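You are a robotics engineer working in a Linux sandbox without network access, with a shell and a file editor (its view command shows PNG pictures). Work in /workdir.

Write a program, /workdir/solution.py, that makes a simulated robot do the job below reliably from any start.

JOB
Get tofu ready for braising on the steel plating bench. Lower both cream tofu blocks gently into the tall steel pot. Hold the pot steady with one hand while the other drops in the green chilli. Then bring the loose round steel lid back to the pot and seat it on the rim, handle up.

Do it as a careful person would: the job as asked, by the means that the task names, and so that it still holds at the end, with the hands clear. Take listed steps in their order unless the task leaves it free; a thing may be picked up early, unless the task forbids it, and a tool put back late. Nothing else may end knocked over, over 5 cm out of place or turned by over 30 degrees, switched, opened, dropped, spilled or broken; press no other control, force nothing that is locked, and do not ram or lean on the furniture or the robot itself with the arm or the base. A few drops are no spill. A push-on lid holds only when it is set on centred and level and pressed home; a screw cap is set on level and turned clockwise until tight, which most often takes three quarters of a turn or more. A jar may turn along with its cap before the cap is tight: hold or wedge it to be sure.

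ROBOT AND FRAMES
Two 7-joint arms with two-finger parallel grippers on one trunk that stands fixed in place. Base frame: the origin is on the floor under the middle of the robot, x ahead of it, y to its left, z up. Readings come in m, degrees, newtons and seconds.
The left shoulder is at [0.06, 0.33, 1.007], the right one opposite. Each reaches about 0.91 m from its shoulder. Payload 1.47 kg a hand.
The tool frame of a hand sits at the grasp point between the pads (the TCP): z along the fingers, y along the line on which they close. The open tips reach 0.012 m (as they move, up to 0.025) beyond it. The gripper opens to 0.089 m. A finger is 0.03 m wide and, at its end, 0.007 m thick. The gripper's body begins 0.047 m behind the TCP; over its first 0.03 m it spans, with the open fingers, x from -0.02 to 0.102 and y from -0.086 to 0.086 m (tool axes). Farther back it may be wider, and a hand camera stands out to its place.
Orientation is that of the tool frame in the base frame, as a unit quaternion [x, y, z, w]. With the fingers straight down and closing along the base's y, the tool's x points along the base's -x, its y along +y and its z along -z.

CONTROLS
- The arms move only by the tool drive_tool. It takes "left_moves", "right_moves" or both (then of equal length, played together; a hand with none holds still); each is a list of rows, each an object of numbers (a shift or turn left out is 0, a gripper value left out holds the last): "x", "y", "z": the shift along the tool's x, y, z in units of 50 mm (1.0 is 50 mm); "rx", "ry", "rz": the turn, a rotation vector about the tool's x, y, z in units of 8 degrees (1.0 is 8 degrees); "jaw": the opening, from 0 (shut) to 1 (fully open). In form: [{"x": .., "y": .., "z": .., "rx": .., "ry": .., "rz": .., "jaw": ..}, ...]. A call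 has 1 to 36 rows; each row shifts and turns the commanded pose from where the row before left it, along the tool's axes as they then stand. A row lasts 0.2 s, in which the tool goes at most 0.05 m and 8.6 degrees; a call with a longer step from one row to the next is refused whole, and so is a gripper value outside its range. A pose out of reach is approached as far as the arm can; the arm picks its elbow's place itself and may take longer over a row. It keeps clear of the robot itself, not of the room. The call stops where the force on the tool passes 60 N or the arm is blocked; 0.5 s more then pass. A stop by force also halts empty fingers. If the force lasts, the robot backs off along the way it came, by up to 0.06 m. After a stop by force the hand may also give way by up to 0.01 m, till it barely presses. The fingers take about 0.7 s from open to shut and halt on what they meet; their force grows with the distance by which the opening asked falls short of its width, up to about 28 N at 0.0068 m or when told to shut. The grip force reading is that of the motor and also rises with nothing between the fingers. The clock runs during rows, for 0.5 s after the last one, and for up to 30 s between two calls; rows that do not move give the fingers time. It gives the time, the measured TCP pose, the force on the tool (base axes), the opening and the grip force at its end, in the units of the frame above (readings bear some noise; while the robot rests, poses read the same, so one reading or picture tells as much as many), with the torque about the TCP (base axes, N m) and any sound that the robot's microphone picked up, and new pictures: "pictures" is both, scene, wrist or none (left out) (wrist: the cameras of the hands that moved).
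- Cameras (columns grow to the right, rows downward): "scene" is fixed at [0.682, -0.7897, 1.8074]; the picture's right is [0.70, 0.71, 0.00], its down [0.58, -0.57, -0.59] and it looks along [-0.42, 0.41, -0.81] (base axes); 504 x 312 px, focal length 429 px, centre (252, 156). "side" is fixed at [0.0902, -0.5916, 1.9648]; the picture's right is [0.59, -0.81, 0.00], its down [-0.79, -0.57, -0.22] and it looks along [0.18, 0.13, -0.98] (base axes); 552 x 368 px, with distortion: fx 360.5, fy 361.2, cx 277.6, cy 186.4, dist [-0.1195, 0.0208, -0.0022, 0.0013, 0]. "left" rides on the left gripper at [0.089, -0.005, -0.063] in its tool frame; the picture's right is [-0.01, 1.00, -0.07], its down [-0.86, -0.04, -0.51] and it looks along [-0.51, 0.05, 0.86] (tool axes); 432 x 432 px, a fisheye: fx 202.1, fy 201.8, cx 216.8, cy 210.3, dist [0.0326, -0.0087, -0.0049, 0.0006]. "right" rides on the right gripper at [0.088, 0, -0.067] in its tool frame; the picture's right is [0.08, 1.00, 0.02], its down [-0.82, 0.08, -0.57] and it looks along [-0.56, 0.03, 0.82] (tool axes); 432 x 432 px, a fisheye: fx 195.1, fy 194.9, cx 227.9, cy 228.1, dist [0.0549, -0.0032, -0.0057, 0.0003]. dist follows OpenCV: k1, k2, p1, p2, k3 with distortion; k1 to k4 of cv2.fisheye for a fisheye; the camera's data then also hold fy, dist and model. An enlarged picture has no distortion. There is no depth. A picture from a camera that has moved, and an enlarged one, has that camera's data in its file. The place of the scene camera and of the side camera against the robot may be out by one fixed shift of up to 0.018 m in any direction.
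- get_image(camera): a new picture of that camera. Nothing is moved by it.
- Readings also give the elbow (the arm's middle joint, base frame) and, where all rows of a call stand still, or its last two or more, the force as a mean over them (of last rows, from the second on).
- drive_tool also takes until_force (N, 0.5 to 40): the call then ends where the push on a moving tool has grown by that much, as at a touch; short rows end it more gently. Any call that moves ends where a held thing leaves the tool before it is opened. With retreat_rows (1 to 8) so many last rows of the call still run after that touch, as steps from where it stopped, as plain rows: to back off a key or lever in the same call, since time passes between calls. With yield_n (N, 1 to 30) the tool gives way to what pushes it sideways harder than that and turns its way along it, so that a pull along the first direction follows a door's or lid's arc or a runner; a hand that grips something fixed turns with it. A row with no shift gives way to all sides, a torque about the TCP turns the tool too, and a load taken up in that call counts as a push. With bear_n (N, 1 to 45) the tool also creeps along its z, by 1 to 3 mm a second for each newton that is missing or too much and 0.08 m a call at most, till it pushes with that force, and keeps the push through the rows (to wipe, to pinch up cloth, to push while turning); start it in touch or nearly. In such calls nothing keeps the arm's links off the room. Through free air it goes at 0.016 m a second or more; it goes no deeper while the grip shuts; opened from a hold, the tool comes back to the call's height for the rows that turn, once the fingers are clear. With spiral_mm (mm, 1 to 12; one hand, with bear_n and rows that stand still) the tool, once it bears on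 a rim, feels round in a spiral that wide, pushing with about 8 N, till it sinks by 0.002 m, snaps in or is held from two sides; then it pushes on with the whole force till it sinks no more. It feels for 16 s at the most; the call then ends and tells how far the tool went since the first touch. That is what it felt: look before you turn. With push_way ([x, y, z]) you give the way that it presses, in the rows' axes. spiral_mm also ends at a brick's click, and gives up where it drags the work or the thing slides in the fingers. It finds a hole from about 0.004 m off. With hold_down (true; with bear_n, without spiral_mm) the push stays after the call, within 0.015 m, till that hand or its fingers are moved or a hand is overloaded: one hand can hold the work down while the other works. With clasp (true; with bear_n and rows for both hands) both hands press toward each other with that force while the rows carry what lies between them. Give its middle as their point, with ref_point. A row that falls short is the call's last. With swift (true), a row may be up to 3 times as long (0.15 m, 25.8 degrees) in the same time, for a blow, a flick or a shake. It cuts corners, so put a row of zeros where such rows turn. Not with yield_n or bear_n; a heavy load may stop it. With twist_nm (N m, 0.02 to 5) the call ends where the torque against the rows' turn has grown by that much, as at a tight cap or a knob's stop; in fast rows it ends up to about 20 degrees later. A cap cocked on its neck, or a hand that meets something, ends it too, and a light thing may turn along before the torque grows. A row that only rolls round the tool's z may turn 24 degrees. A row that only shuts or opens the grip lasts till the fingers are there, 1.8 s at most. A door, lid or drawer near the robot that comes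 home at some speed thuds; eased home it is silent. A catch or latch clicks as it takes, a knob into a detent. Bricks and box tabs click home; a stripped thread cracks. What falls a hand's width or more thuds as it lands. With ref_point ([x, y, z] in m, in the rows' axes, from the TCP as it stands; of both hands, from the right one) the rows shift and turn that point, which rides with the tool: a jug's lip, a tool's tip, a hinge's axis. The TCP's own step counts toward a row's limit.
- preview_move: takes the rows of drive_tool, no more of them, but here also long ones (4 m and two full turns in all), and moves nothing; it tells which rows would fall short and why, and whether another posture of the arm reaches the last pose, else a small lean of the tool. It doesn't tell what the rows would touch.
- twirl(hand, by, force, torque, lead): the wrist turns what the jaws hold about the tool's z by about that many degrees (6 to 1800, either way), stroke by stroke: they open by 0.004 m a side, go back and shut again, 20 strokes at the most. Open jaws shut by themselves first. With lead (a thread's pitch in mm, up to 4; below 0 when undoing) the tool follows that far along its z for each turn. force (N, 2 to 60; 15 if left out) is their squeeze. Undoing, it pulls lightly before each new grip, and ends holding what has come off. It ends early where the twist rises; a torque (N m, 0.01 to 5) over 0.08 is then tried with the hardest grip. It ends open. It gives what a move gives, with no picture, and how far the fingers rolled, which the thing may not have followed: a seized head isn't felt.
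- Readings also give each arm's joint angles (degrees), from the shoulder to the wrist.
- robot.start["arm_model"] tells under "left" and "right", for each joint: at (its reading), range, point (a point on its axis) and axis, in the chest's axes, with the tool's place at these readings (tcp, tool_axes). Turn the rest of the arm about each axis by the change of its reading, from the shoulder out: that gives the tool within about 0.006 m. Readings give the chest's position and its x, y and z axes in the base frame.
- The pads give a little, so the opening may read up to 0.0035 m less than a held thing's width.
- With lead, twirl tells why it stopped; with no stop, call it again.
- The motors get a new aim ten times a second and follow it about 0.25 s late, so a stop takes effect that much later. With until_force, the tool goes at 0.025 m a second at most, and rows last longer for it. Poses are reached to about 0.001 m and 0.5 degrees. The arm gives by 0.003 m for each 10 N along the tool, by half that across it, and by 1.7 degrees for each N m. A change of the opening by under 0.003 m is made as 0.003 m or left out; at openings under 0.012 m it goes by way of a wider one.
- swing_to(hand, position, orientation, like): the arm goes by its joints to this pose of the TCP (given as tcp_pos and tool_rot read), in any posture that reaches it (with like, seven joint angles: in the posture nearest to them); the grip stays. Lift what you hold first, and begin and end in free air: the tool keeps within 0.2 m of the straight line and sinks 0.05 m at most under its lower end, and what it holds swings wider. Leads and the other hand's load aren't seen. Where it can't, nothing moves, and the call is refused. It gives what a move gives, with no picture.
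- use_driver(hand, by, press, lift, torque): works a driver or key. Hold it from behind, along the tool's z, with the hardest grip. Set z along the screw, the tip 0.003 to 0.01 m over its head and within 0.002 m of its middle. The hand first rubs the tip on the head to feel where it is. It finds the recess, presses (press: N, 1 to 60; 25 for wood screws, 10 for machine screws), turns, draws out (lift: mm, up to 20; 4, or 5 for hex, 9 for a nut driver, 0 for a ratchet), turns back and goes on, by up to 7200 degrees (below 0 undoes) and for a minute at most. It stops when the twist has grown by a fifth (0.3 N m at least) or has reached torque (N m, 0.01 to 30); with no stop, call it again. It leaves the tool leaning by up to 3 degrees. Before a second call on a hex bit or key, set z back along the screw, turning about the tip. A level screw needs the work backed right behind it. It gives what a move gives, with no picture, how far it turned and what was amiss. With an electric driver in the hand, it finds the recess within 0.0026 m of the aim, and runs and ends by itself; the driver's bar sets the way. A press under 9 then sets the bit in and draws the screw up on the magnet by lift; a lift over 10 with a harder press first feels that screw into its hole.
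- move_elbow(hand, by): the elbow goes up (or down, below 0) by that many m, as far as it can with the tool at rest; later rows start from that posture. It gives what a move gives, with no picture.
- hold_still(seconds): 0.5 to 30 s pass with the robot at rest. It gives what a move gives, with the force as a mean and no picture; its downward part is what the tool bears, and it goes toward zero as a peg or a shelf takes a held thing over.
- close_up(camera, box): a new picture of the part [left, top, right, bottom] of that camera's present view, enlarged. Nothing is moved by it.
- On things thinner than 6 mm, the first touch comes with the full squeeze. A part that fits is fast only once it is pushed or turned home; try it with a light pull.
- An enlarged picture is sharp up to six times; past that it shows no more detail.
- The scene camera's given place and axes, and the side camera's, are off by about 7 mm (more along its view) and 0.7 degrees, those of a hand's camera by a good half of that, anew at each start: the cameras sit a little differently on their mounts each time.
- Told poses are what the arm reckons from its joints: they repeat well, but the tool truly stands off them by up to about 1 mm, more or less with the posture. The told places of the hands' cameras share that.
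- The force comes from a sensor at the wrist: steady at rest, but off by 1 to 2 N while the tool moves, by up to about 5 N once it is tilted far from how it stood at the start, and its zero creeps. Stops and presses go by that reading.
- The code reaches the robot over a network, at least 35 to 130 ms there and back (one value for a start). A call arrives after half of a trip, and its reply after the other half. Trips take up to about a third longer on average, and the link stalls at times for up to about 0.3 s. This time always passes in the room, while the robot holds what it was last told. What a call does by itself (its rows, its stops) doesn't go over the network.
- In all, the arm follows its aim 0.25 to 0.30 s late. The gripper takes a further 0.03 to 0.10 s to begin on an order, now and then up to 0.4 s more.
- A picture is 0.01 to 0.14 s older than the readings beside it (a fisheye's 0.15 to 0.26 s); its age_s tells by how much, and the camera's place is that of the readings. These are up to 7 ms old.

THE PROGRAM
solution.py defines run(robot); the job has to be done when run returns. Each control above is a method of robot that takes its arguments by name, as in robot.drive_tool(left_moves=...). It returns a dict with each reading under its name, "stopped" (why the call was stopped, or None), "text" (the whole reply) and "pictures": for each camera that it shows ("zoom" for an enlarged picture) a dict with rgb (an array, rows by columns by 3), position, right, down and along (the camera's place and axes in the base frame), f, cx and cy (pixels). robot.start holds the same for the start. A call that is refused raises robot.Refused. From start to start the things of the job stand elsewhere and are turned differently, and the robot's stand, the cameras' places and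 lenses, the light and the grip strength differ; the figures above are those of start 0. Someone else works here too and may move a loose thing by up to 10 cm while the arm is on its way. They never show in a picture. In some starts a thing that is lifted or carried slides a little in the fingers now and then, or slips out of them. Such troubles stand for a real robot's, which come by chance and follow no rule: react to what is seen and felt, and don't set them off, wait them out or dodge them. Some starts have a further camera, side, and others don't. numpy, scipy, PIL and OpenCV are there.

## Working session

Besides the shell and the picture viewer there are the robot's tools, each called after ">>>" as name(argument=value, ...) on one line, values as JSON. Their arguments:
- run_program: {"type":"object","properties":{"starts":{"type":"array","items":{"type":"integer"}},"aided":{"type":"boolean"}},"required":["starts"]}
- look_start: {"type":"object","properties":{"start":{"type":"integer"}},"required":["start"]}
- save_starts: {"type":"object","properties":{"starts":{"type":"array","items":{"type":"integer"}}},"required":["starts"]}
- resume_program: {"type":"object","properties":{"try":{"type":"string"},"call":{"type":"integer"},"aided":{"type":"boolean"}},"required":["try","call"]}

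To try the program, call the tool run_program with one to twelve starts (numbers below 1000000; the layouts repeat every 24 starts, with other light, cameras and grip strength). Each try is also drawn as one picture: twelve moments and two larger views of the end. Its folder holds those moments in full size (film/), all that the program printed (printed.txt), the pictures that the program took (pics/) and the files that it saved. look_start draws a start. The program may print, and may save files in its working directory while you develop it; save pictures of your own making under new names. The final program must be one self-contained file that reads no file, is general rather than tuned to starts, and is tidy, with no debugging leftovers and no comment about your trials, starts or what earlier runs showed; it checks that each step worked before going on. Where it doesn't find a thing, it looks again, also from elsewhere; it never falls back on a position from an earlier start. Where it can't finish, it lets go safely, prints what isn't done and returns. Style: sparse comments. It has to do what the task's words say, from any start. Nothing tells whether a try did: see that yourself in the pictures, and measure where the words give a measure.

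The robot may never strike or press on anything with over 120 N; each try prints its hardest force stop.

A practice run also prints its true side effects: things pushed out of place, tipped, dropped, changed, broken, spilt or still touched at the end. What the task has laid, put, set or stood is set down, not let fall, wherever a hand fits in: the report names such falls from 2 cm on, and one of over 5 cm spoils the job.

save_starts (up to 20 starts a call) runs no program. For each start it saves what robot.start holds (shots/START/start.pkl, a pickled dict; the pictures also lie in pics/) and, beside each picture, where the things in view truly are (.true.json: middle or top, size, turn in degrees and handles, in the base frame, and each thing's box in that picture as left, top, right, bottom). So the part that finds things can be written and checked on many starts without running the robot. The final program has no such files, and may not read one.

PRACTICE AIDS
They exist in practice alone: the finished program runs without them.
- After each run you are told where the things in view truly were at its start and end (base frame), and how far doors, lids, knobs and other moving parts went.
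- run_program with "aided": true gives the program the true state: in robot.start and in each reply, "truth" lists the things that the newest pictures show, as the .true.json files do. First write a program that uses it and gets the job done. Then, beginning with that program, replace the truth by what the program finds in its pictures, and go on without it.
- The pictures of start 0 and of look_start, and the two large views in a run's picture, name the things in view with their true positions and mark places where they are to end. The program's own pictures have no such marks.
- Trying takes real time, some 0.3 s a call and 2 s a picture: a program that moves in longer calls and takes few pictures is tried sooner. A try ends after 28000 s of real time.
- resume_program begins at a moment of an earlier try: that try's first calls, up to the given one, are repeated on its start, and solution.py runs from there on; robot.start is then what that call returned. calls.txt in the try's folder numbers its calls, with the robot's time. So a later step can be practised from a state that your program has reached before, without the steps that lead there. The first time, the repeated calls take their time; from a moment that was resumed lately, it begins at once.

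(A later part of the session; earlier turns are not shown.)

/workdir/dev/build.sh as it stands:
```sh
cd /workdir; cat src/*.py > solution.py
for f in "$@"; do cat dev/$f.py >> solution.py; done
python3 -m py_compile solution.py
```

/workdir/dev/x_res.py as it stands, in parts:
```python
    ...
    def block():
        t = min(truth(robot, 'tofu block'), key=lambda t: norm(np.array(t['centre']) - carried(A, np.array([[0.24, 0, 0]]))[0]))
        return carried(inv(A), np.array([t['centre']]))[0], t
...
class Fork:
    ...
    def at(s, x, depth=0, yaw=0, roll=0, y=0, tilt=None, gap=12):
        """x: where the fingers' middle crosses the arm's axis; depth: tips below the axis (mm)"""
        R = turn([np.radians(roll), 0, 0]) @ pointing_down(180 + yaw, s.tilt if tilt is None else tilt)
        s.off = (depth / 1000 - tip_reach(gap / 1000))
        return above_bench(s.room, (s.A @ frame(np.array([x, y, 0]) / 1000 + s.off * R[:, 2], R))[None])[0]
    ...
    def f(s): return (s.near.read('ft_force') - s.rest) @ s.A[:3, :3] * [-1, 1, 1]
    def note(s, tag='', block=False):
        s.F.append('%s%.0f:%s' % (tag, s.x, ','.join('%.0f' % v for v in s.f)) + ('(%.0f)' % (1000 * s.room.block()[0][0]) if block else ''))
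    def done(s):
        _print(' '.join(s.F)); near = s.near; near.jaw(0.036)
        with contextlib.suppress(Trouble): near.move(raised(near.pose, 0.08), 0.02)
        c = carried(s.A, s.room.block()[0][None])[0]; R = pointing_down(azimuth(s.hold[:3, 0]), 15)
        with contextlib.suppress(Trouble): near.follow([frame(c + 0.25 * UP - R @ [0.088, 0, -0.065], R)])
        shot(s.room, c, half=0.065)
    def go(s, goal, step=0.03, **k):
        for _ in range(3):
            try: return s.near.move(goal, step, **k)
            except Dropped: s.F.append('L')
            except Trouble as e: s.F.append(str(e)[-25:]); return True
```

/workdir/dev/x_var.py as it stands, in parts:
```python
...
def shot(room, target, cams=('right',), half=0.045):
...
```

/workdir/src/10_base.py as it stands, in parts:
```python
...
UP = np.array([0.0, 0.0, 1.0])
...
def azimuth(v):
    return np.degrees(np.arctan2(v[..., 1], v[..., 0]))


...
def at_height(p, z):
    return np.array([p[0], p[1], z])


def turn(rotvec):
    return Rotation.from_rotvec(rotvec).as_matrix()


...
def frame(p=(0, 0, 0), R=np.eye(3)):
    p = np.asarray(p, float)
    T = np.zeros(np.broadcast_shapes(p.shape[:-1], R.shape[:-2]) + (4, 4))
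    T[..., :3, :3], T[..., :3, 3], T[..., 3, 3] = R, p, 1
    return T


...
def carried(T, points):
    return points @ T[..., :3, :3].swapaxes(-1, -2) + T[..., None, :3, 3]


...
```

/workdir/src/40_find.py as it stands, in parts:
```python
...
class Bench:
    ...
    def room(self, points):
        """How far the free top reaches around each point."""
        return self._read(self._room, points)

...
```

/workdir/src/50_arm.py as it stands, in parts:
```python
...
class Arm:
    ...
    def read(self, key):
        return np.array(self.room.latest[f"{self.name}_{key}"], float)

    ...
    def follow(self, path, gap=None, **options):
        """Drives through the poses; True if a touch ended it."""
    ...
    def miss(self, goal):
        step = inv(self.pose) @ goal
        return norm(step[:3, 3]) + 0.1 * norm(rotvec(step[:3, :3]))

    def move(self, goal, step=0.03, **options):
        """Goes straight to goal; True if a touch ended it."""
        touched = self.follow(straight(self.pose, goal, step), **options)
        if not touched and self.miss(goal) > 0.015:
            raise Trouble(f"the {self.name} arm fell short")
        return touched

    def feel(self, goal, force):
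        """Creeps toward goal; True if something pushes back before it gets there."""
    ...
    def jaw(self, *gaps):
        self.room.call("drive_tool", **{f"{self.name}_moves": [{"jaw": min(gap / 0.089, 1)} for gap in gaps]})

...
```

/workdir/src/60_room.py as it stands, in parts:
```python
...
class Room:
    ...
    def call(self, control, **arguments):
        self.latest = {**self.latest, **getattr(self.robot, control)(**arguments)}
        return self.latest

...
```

```bash
cd /workdir; cat > dev/x_v.py <<'E'

def variant(room, hold, A):
    near, far = room.near, room.far; clamp = far.pose; M = []
    def mark(tag): M.append('%s%s' % (tag, (1000 * room.block()[0]).round().astype(int).tolist()))
    far.jaw(0.06); far.move(clamp @ frame(-0.09 * UP)); mark('0')
    c = carried(A, np.array([[0.22, 0, 0]]))[0]
    L = frame(at_height(c, room.height + 0.018), turn(np.radians(azimuth(A[:3, 0])) * UP)) @ frame([-0.22, 0, 0])
    rolled = [L @ frame(R=turn([np.radians(a), 0, 0])) @ inv(A) @ hold for a in range(0, 61, 5)]
    near.move(rolled[0], 0.01); near.follow(rolled, until_force=8); M.append(str(near.read('ft_force')) + ' %.3f' % near.miss(rolled[-1])); shot(room, L[:3, 3] + 0.2 * L[:3, 0], ('scene',), 0.07)
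    room.call('hold_still', seconds=4); near.follow(rolled[-4::-1] + [hold]); mark('r'); shot(room, carried(A, np.array([[0.19, 0, 0]]))[0], ('scene',), 0.07)
    far.feel(clamp, 5); far.jaw(0.0)
    k = Fork(room, hold, A); k.F = M
    for x in range(150, 295, 10):
        k.go(k.at(x, 24, tilt=5), 0.005); k.note()
        if k.f[0] > 25: break
    k.done()
E
bash dev/build.sh hooks x_var x_res x_v
```

```text
(no output)
```

>>> resume_program(try="048_start132", call=13, aided=true)

```text
start 132: the program ran to its end; ended at 78 s after 30 calls; force stops 0; side effects: tongs was pushed out of place; tongs is still touched; tongs/arm is still touched; picture: runs/073_start132/film.png
truly, at the start (base frame, m): tofu block middle [0.508, -0.411, 0.844]; soup pot middle [0.401, -0.507, 0.919], turned -47.0 degrees; tofu block middle [0.612, -0.323, 0.845]; chilli middle [0.673, -0.225, 0.839], turned -160.0 degrees; pot lid middle [0.1, -0.675, 0.849], turned -179.0 degrees
truly, at the end (base frame, m): tofu block middle [0.508, -0.411, 0.844]; soup pot middle [0.401, -0.507, 0.919], turned -47.0 degrees; tofu block middle [0.511, -0.191, 0.858]; chilli middle [0.673, -0.225, 0.839], turned -160.0 degrees; pot lid middle [0.1, -0.675, 0.849], turned -179.0 degrees; tongs middle [0.536, -0.099, 0.884], turned -61.0 degrees; side plate middle [0.751, -0.065, 0.864], turned 169.0 degrees; side plate middle [0.751, -0.065, 0.853], turned -50.0 degrees; side plate middle [0.752, -0.065, 0.842], turned 164.0 degrees; induction plate heat dial middle [0.618, -0.539, 0.866], turned to 210.0 degrees (shut 210.0, open 0.0); rice bowl middle [0.893, 0.053, 0.867], turned -26.0 degrees; rice bowl middle [0.893, 0.053, 0.853], turned 174.0 degrees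; sizzle board middle [0.939, -0.177, 0.937], turned 169.0 degrees; sizzle board middle [0.938, -0.177, 0.913], turned 169.0 degrees; sizzle board middle [0.938, -0.178, 0.889], turned 169.0 degrees; rice bowl middle [0.404, -0.427, 0.641], turned -9.0 degrees
truly, parts that move: induction plate heat dial turns from 210 (shut) to 0 (open) degrees: 210 at the start, 210 to 210 on the way, 210 at the end
0[198, -21, -2] [-0.3  0.8  0. ] 0.002 r[199, -20, -1] 150:2,-0,0 158:4,-0,0 168:8,-1,0 177:12,-2,1 186:17,-2,0 194:25,-1,1 211:24,-1,1 215:30,-1,2
end [232. -15.  -7.] sides [72. 47. 71. 42.] top 0.056
```

View /workdir/runs/073_start132/strip.png

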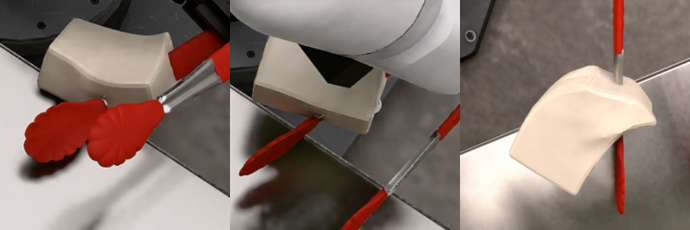

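```bash
cd /workdir && wc -l src/*.py && cat src/72_tongs.py
```

```text
  138 src/10_base.py
  136 src/15_hand.py
  166 src/20_view.py
  207 src/30_things.py
  170 src/40_find.py
  229 src/50_arm.py
  234 src/60_room.py
  133 src/70_grips.py
  166 src/72_tongs.py
  146 src/74_tofu.py
  148 src/76_chilli.py
   43 src/78_lid.py
   16 src/90_run.py
 1932 total

# ---------------------------------------------------------------- a block that is caught on the tongs

def skewer(tongs, block):
    """Of the arm that lies deepest in the block: how deep, its side, and where along it the block begins."""
    x = np.arange(0.05, Tongs.LENGTH - 0.018, 0.002)
    depths = {side: -block.distance(tongs.place(Tongs.arm(x, side))) for side in (1, -1)}
    side = max(depths, key=lambda s: depths[s].max())
    deepest = depths[side].max()
    return deepest, side, x[np.argmax(depths[side] > min(deepest, 0) - 0.002)]


def tongs_grips(room, side, entry):
    x, tilt = choices(np.arange(0.095, min(entry - 0.02, 0.2), 0.006), [0, 10, 20, 30, 40])
    R = pointing_down(azimuth(Tongs.arm(0, side) - Tongs.arm(1, side)), tilt)
    poses = fingertips(Tongs.arm(x, side) * [1, 1, 0] + np.outer(low_tips(tilt), UP), R, 0.004)
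    return grips(room.near, room.tongs, poses, 10 * np.abs(x - 0.155) + np.abs(tilt - 10) / 40, 0.004, (0.018, 0.010))


def nudge_tongs(room, block):
    """Swings the tongs' tips a little away from a block that only touches them."""
    tongs, arm = room.tongs, room.near
    _, side, entry = skewer(tongs, block)
    away = np.sign(Tongs.arm(entry, side)[1] - tongs.local(block.foot)[1])
    grip, = few(tongs_grips(room, side, entry), 1, "take the tongs")
    swung = tongs.pose @ frame(R=turn(away * 0.12 * UP)) @ inv(tongs.pose) @ grip.pose
    pick(room, tongs, grip)
    arm.move(raised(swung, 0.002), 0.004)
    let_go(arm, grip.opening)


def hinge_grips():
    """Poses in the tongs' frame that clamp both arms from the side, just ahead of the hinge."""
    way, up = choices([-90, -75, -60, -45, 45, 60, 75, 90], [1, -1])
    z, y = heading(way), np.outer(up, UP)
    return fingertips([0.05, 0, Tongs.MIDDLE] + 0.02 * z, np.stack([np.cross(y, z), y, z], -1), 0.018)


def stroke(hold, side):
    """The fingers' way from hold over the arm's tip, in the tongs' frame.

    They reach below the block, and rise and dip where the paddle begins so that no corner catches on it.
    """
    x, depth = np.array([(hold[0, 3], 0.018), (0.22, 0.018), (0.24, 0.003), (0.256, 0.014), (0.27, 0.006), (0.292, 0.006)]).T
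    return frame(Tongs.arm(x, side) - Tongs.arm(x[0], side) - np.outer(depth, UP)) @ hold


def above_bench(room, poses):
    lowest = carried(poses, hand_points(0.01)[:60])[..., 2].min(-1)
    return raised(poses, np.maximum(room.height + 0.004 - lowest, 0)[:, None])


def plan_strip(room, block, grip, side):
    """Where to hold the tongs, tips down over a free place, so that both hands can work on them.

    Gives the cost, the near hand's pose there and its stroke, and the far hand's pose.
    """
    near, far, tongs = room.near, room.far, room.tongs
    hold = inv(tongs.pose) @ grip.pose
    way = stroke(hold, side)
    load = tongs.local(np.vstack([tongs.body(), block.body()]))
    clamps = hinge_grips()
    apart = np.min([ArmShape(pose, 0.02, []).distance(carried(clamps, hand_points(0.04))) for pose in (hold, way[0])], (0, 2))
    clamps, crowding = clamps[apart > 0.002], tight(apart[apart > 0.002], 0.002, 0.02)

    pitched = frame(R=turn(np.outer(np.radians([16, 22]), [0, 1, 0]))) @ frame(-Tongs.arm(Tongs.LENGTH, side))
    pitched[:, 2, 3] += np.maximum(0.024, 0.003 - carried(pitched, load)[..., 2].min(1))
    spots = room.spots(block.foot, 0.35, 0.04, [block, tongs])
    k, yaw, pitch = choices(np.arange(len(spots)), tongs.yaw + np.arange(-120, 121, 15), [0, 1])
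    poses = frame(spots[k], turn(np.outer(np.radians(yaw), UP))) @ pitched[pitch]
    ends = above_bench(room, poses @ way[-1])
    landing = room.free(spots[k] + 0.065 * heading(yaw), [block])
    passing = np.min([room.chilli.distance(spots[k] - back * heading(yaw)) for back in (0, 0.04, 0.08)], axis=0)
    stretch = norm(poses[:, :3, 3] - far.chain.shoulder)
    cost = (tight(landing, 0.05, 0.08) + tight(passing, 0.04, 0.075) + tight(0.9 - stretch, 0, 0.25) + norm(spots[k] - block.foot)
            + np.abs(yaw - tongs.yaw) / 300 + 0.1 * pitch + 0.7 * (room.bench.room(spots[k] - 0.17 * heading(yaw)) == 0))
    fixed = [thing for thing in room.things() if thing not in (block, tongs)]

    def clamp_costs(some, obstacles):
        options = (poses[some, None] @ clamps).reshape(-1, 4, 4)
        reach = norm(options[:, :3, 3] - 0.247 * options[:, :3, 2] - far.chain.shoulder)
        costs = in_turn(lambda i: np.where(reach[i] < 0.7, 0, np.inf),
                        lambda i: far.penalty(options[i], 0.04, obstacles, 0.02))(np.arange(len(options)))
        return costs.reshape(len(some), -1) + crowding

    found = ranked(cost, in_turn(lambda some: near.penalty(ends[some], 0.03, fixed),
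                                 lambda some: near.penalty(poses[some] @ hold, 0.03, fixed, load=carried(inv(hold), load)),
                                 lambda some: clamp_costs(some, fixed).min(1, initial=np.inf)), 60)
    plans = []
    for total, best in itertools.islice(found, 12):
        start, path = poses[best] @ hold, above_bench(room, poses[best] @ way)
        costs = clamp_costs([best], fixed + [near.shape(pose, 0.02) for pose in (start, path[0], path[-1])])[0]
        if np.isfinite(costs.min()):
            plans.append((total + costs.min(), start, path, poses[best] @ clamps[costs.argmin()]))
        if len(plans) == 3:
            break
    return min(plans, key=lambda plan: plan[0], default=None)


def push_off(arm, path):
    arm.jaw(0.010)
    for pose in [*path, path[-1]]:
        with contextlib.suppress(Trouble):
            arm.move(pose, 0.006)
    arm.jaw(0.036)


def regrip(arm, hold):
    """Takes the tongs' arm again at hold, coming from its tip or else from above."""
    for way_back in ([hold], [raised(arm.pose, 0.04), raised(hold, 0.04), raised(hold, -0.008)], [raised(hold, -0.02)]):
        with contextlib.suppress(Trouble):
            if not any(arm.feel(pose, 4) for pose in way_back):
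                arm.jaw(0.0)
                if arm.grips_something():
                    return True
                arm.jaw(0.036)
    return False


def strip(room, block, home):
    """Slides a block off the tongs' arm while the other hand holds the hinge, and puts the tongs back."""
    near, far, tongs = room.near, room.far, room.tongs
    _, side, entry = skewer(tongs, block)
    plans = ((grip, plan_strip(room, block, grip, side)) for grip in itertools.islice(tongs_grips(room, side, entry), 3))
    grip, (_, hold, path, clamp) = few(((grip, plan) for grip, plan in plans if plan), 1, "free the block from the tongs")[0]
    back = replace(grip, pose=home @ inv(tongs.pose) @ grip.pose)

    pick(room, tongs, grip)
    alone = near.held, near.load, back
    near.take(tongs, block)
    lift(near)
    near.travel(raised(hold, 0.035), step=0.015)
    near.move(hold, 0.006)
    near.check_grip()
    far.travel(clamp @ frame(-0.06 * UP), gap=0.055)
    far.feel(clamp, 5)
    far.jaw(0.0)
    if not far.grips_something():
        raise Trouble("the fingers missed the tongs' hinge")
    near.leave()
    block.foot = at_height(path[-1, :3, 3] - 0.05 * path[-1, :3, 0], room.height)
    push_off(near, path)
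    if not regrip(near, hold):
        far.feel(raised(clamp, -0.05), 6)
        raise Trouble("the fingers missed the tongs")
    near.held, near.load, near.origin = alone
    far.withdraw(0.055)
    lift(near)
    set_down(near, [back.pose], back.opening, 3)


def restore_tongs(room, home):
    tongs = room.tongs
    for _ in range(4):
        with recovering(room):
            room.locate(tongs)
            if norm(tongs.body() - carried(home, tongs.local(tongs.body()))).mean() < 0.03:
                return
            options = heapq.merge(*[tongs_grips(room, side, Tongs.LENGTH) for side in (1, -1)], key=lambda grip: grip.cost)
            grip, = few(options, 1, "take the tongs")
            back = home @ inv(tongs.pose) @ grip.pose
            pick(room, tongs, grip)
            lift(room.near)
            set_down(room.near, [back], grip.opening, 3)
    print("The tongs aren't back in their place.")
```

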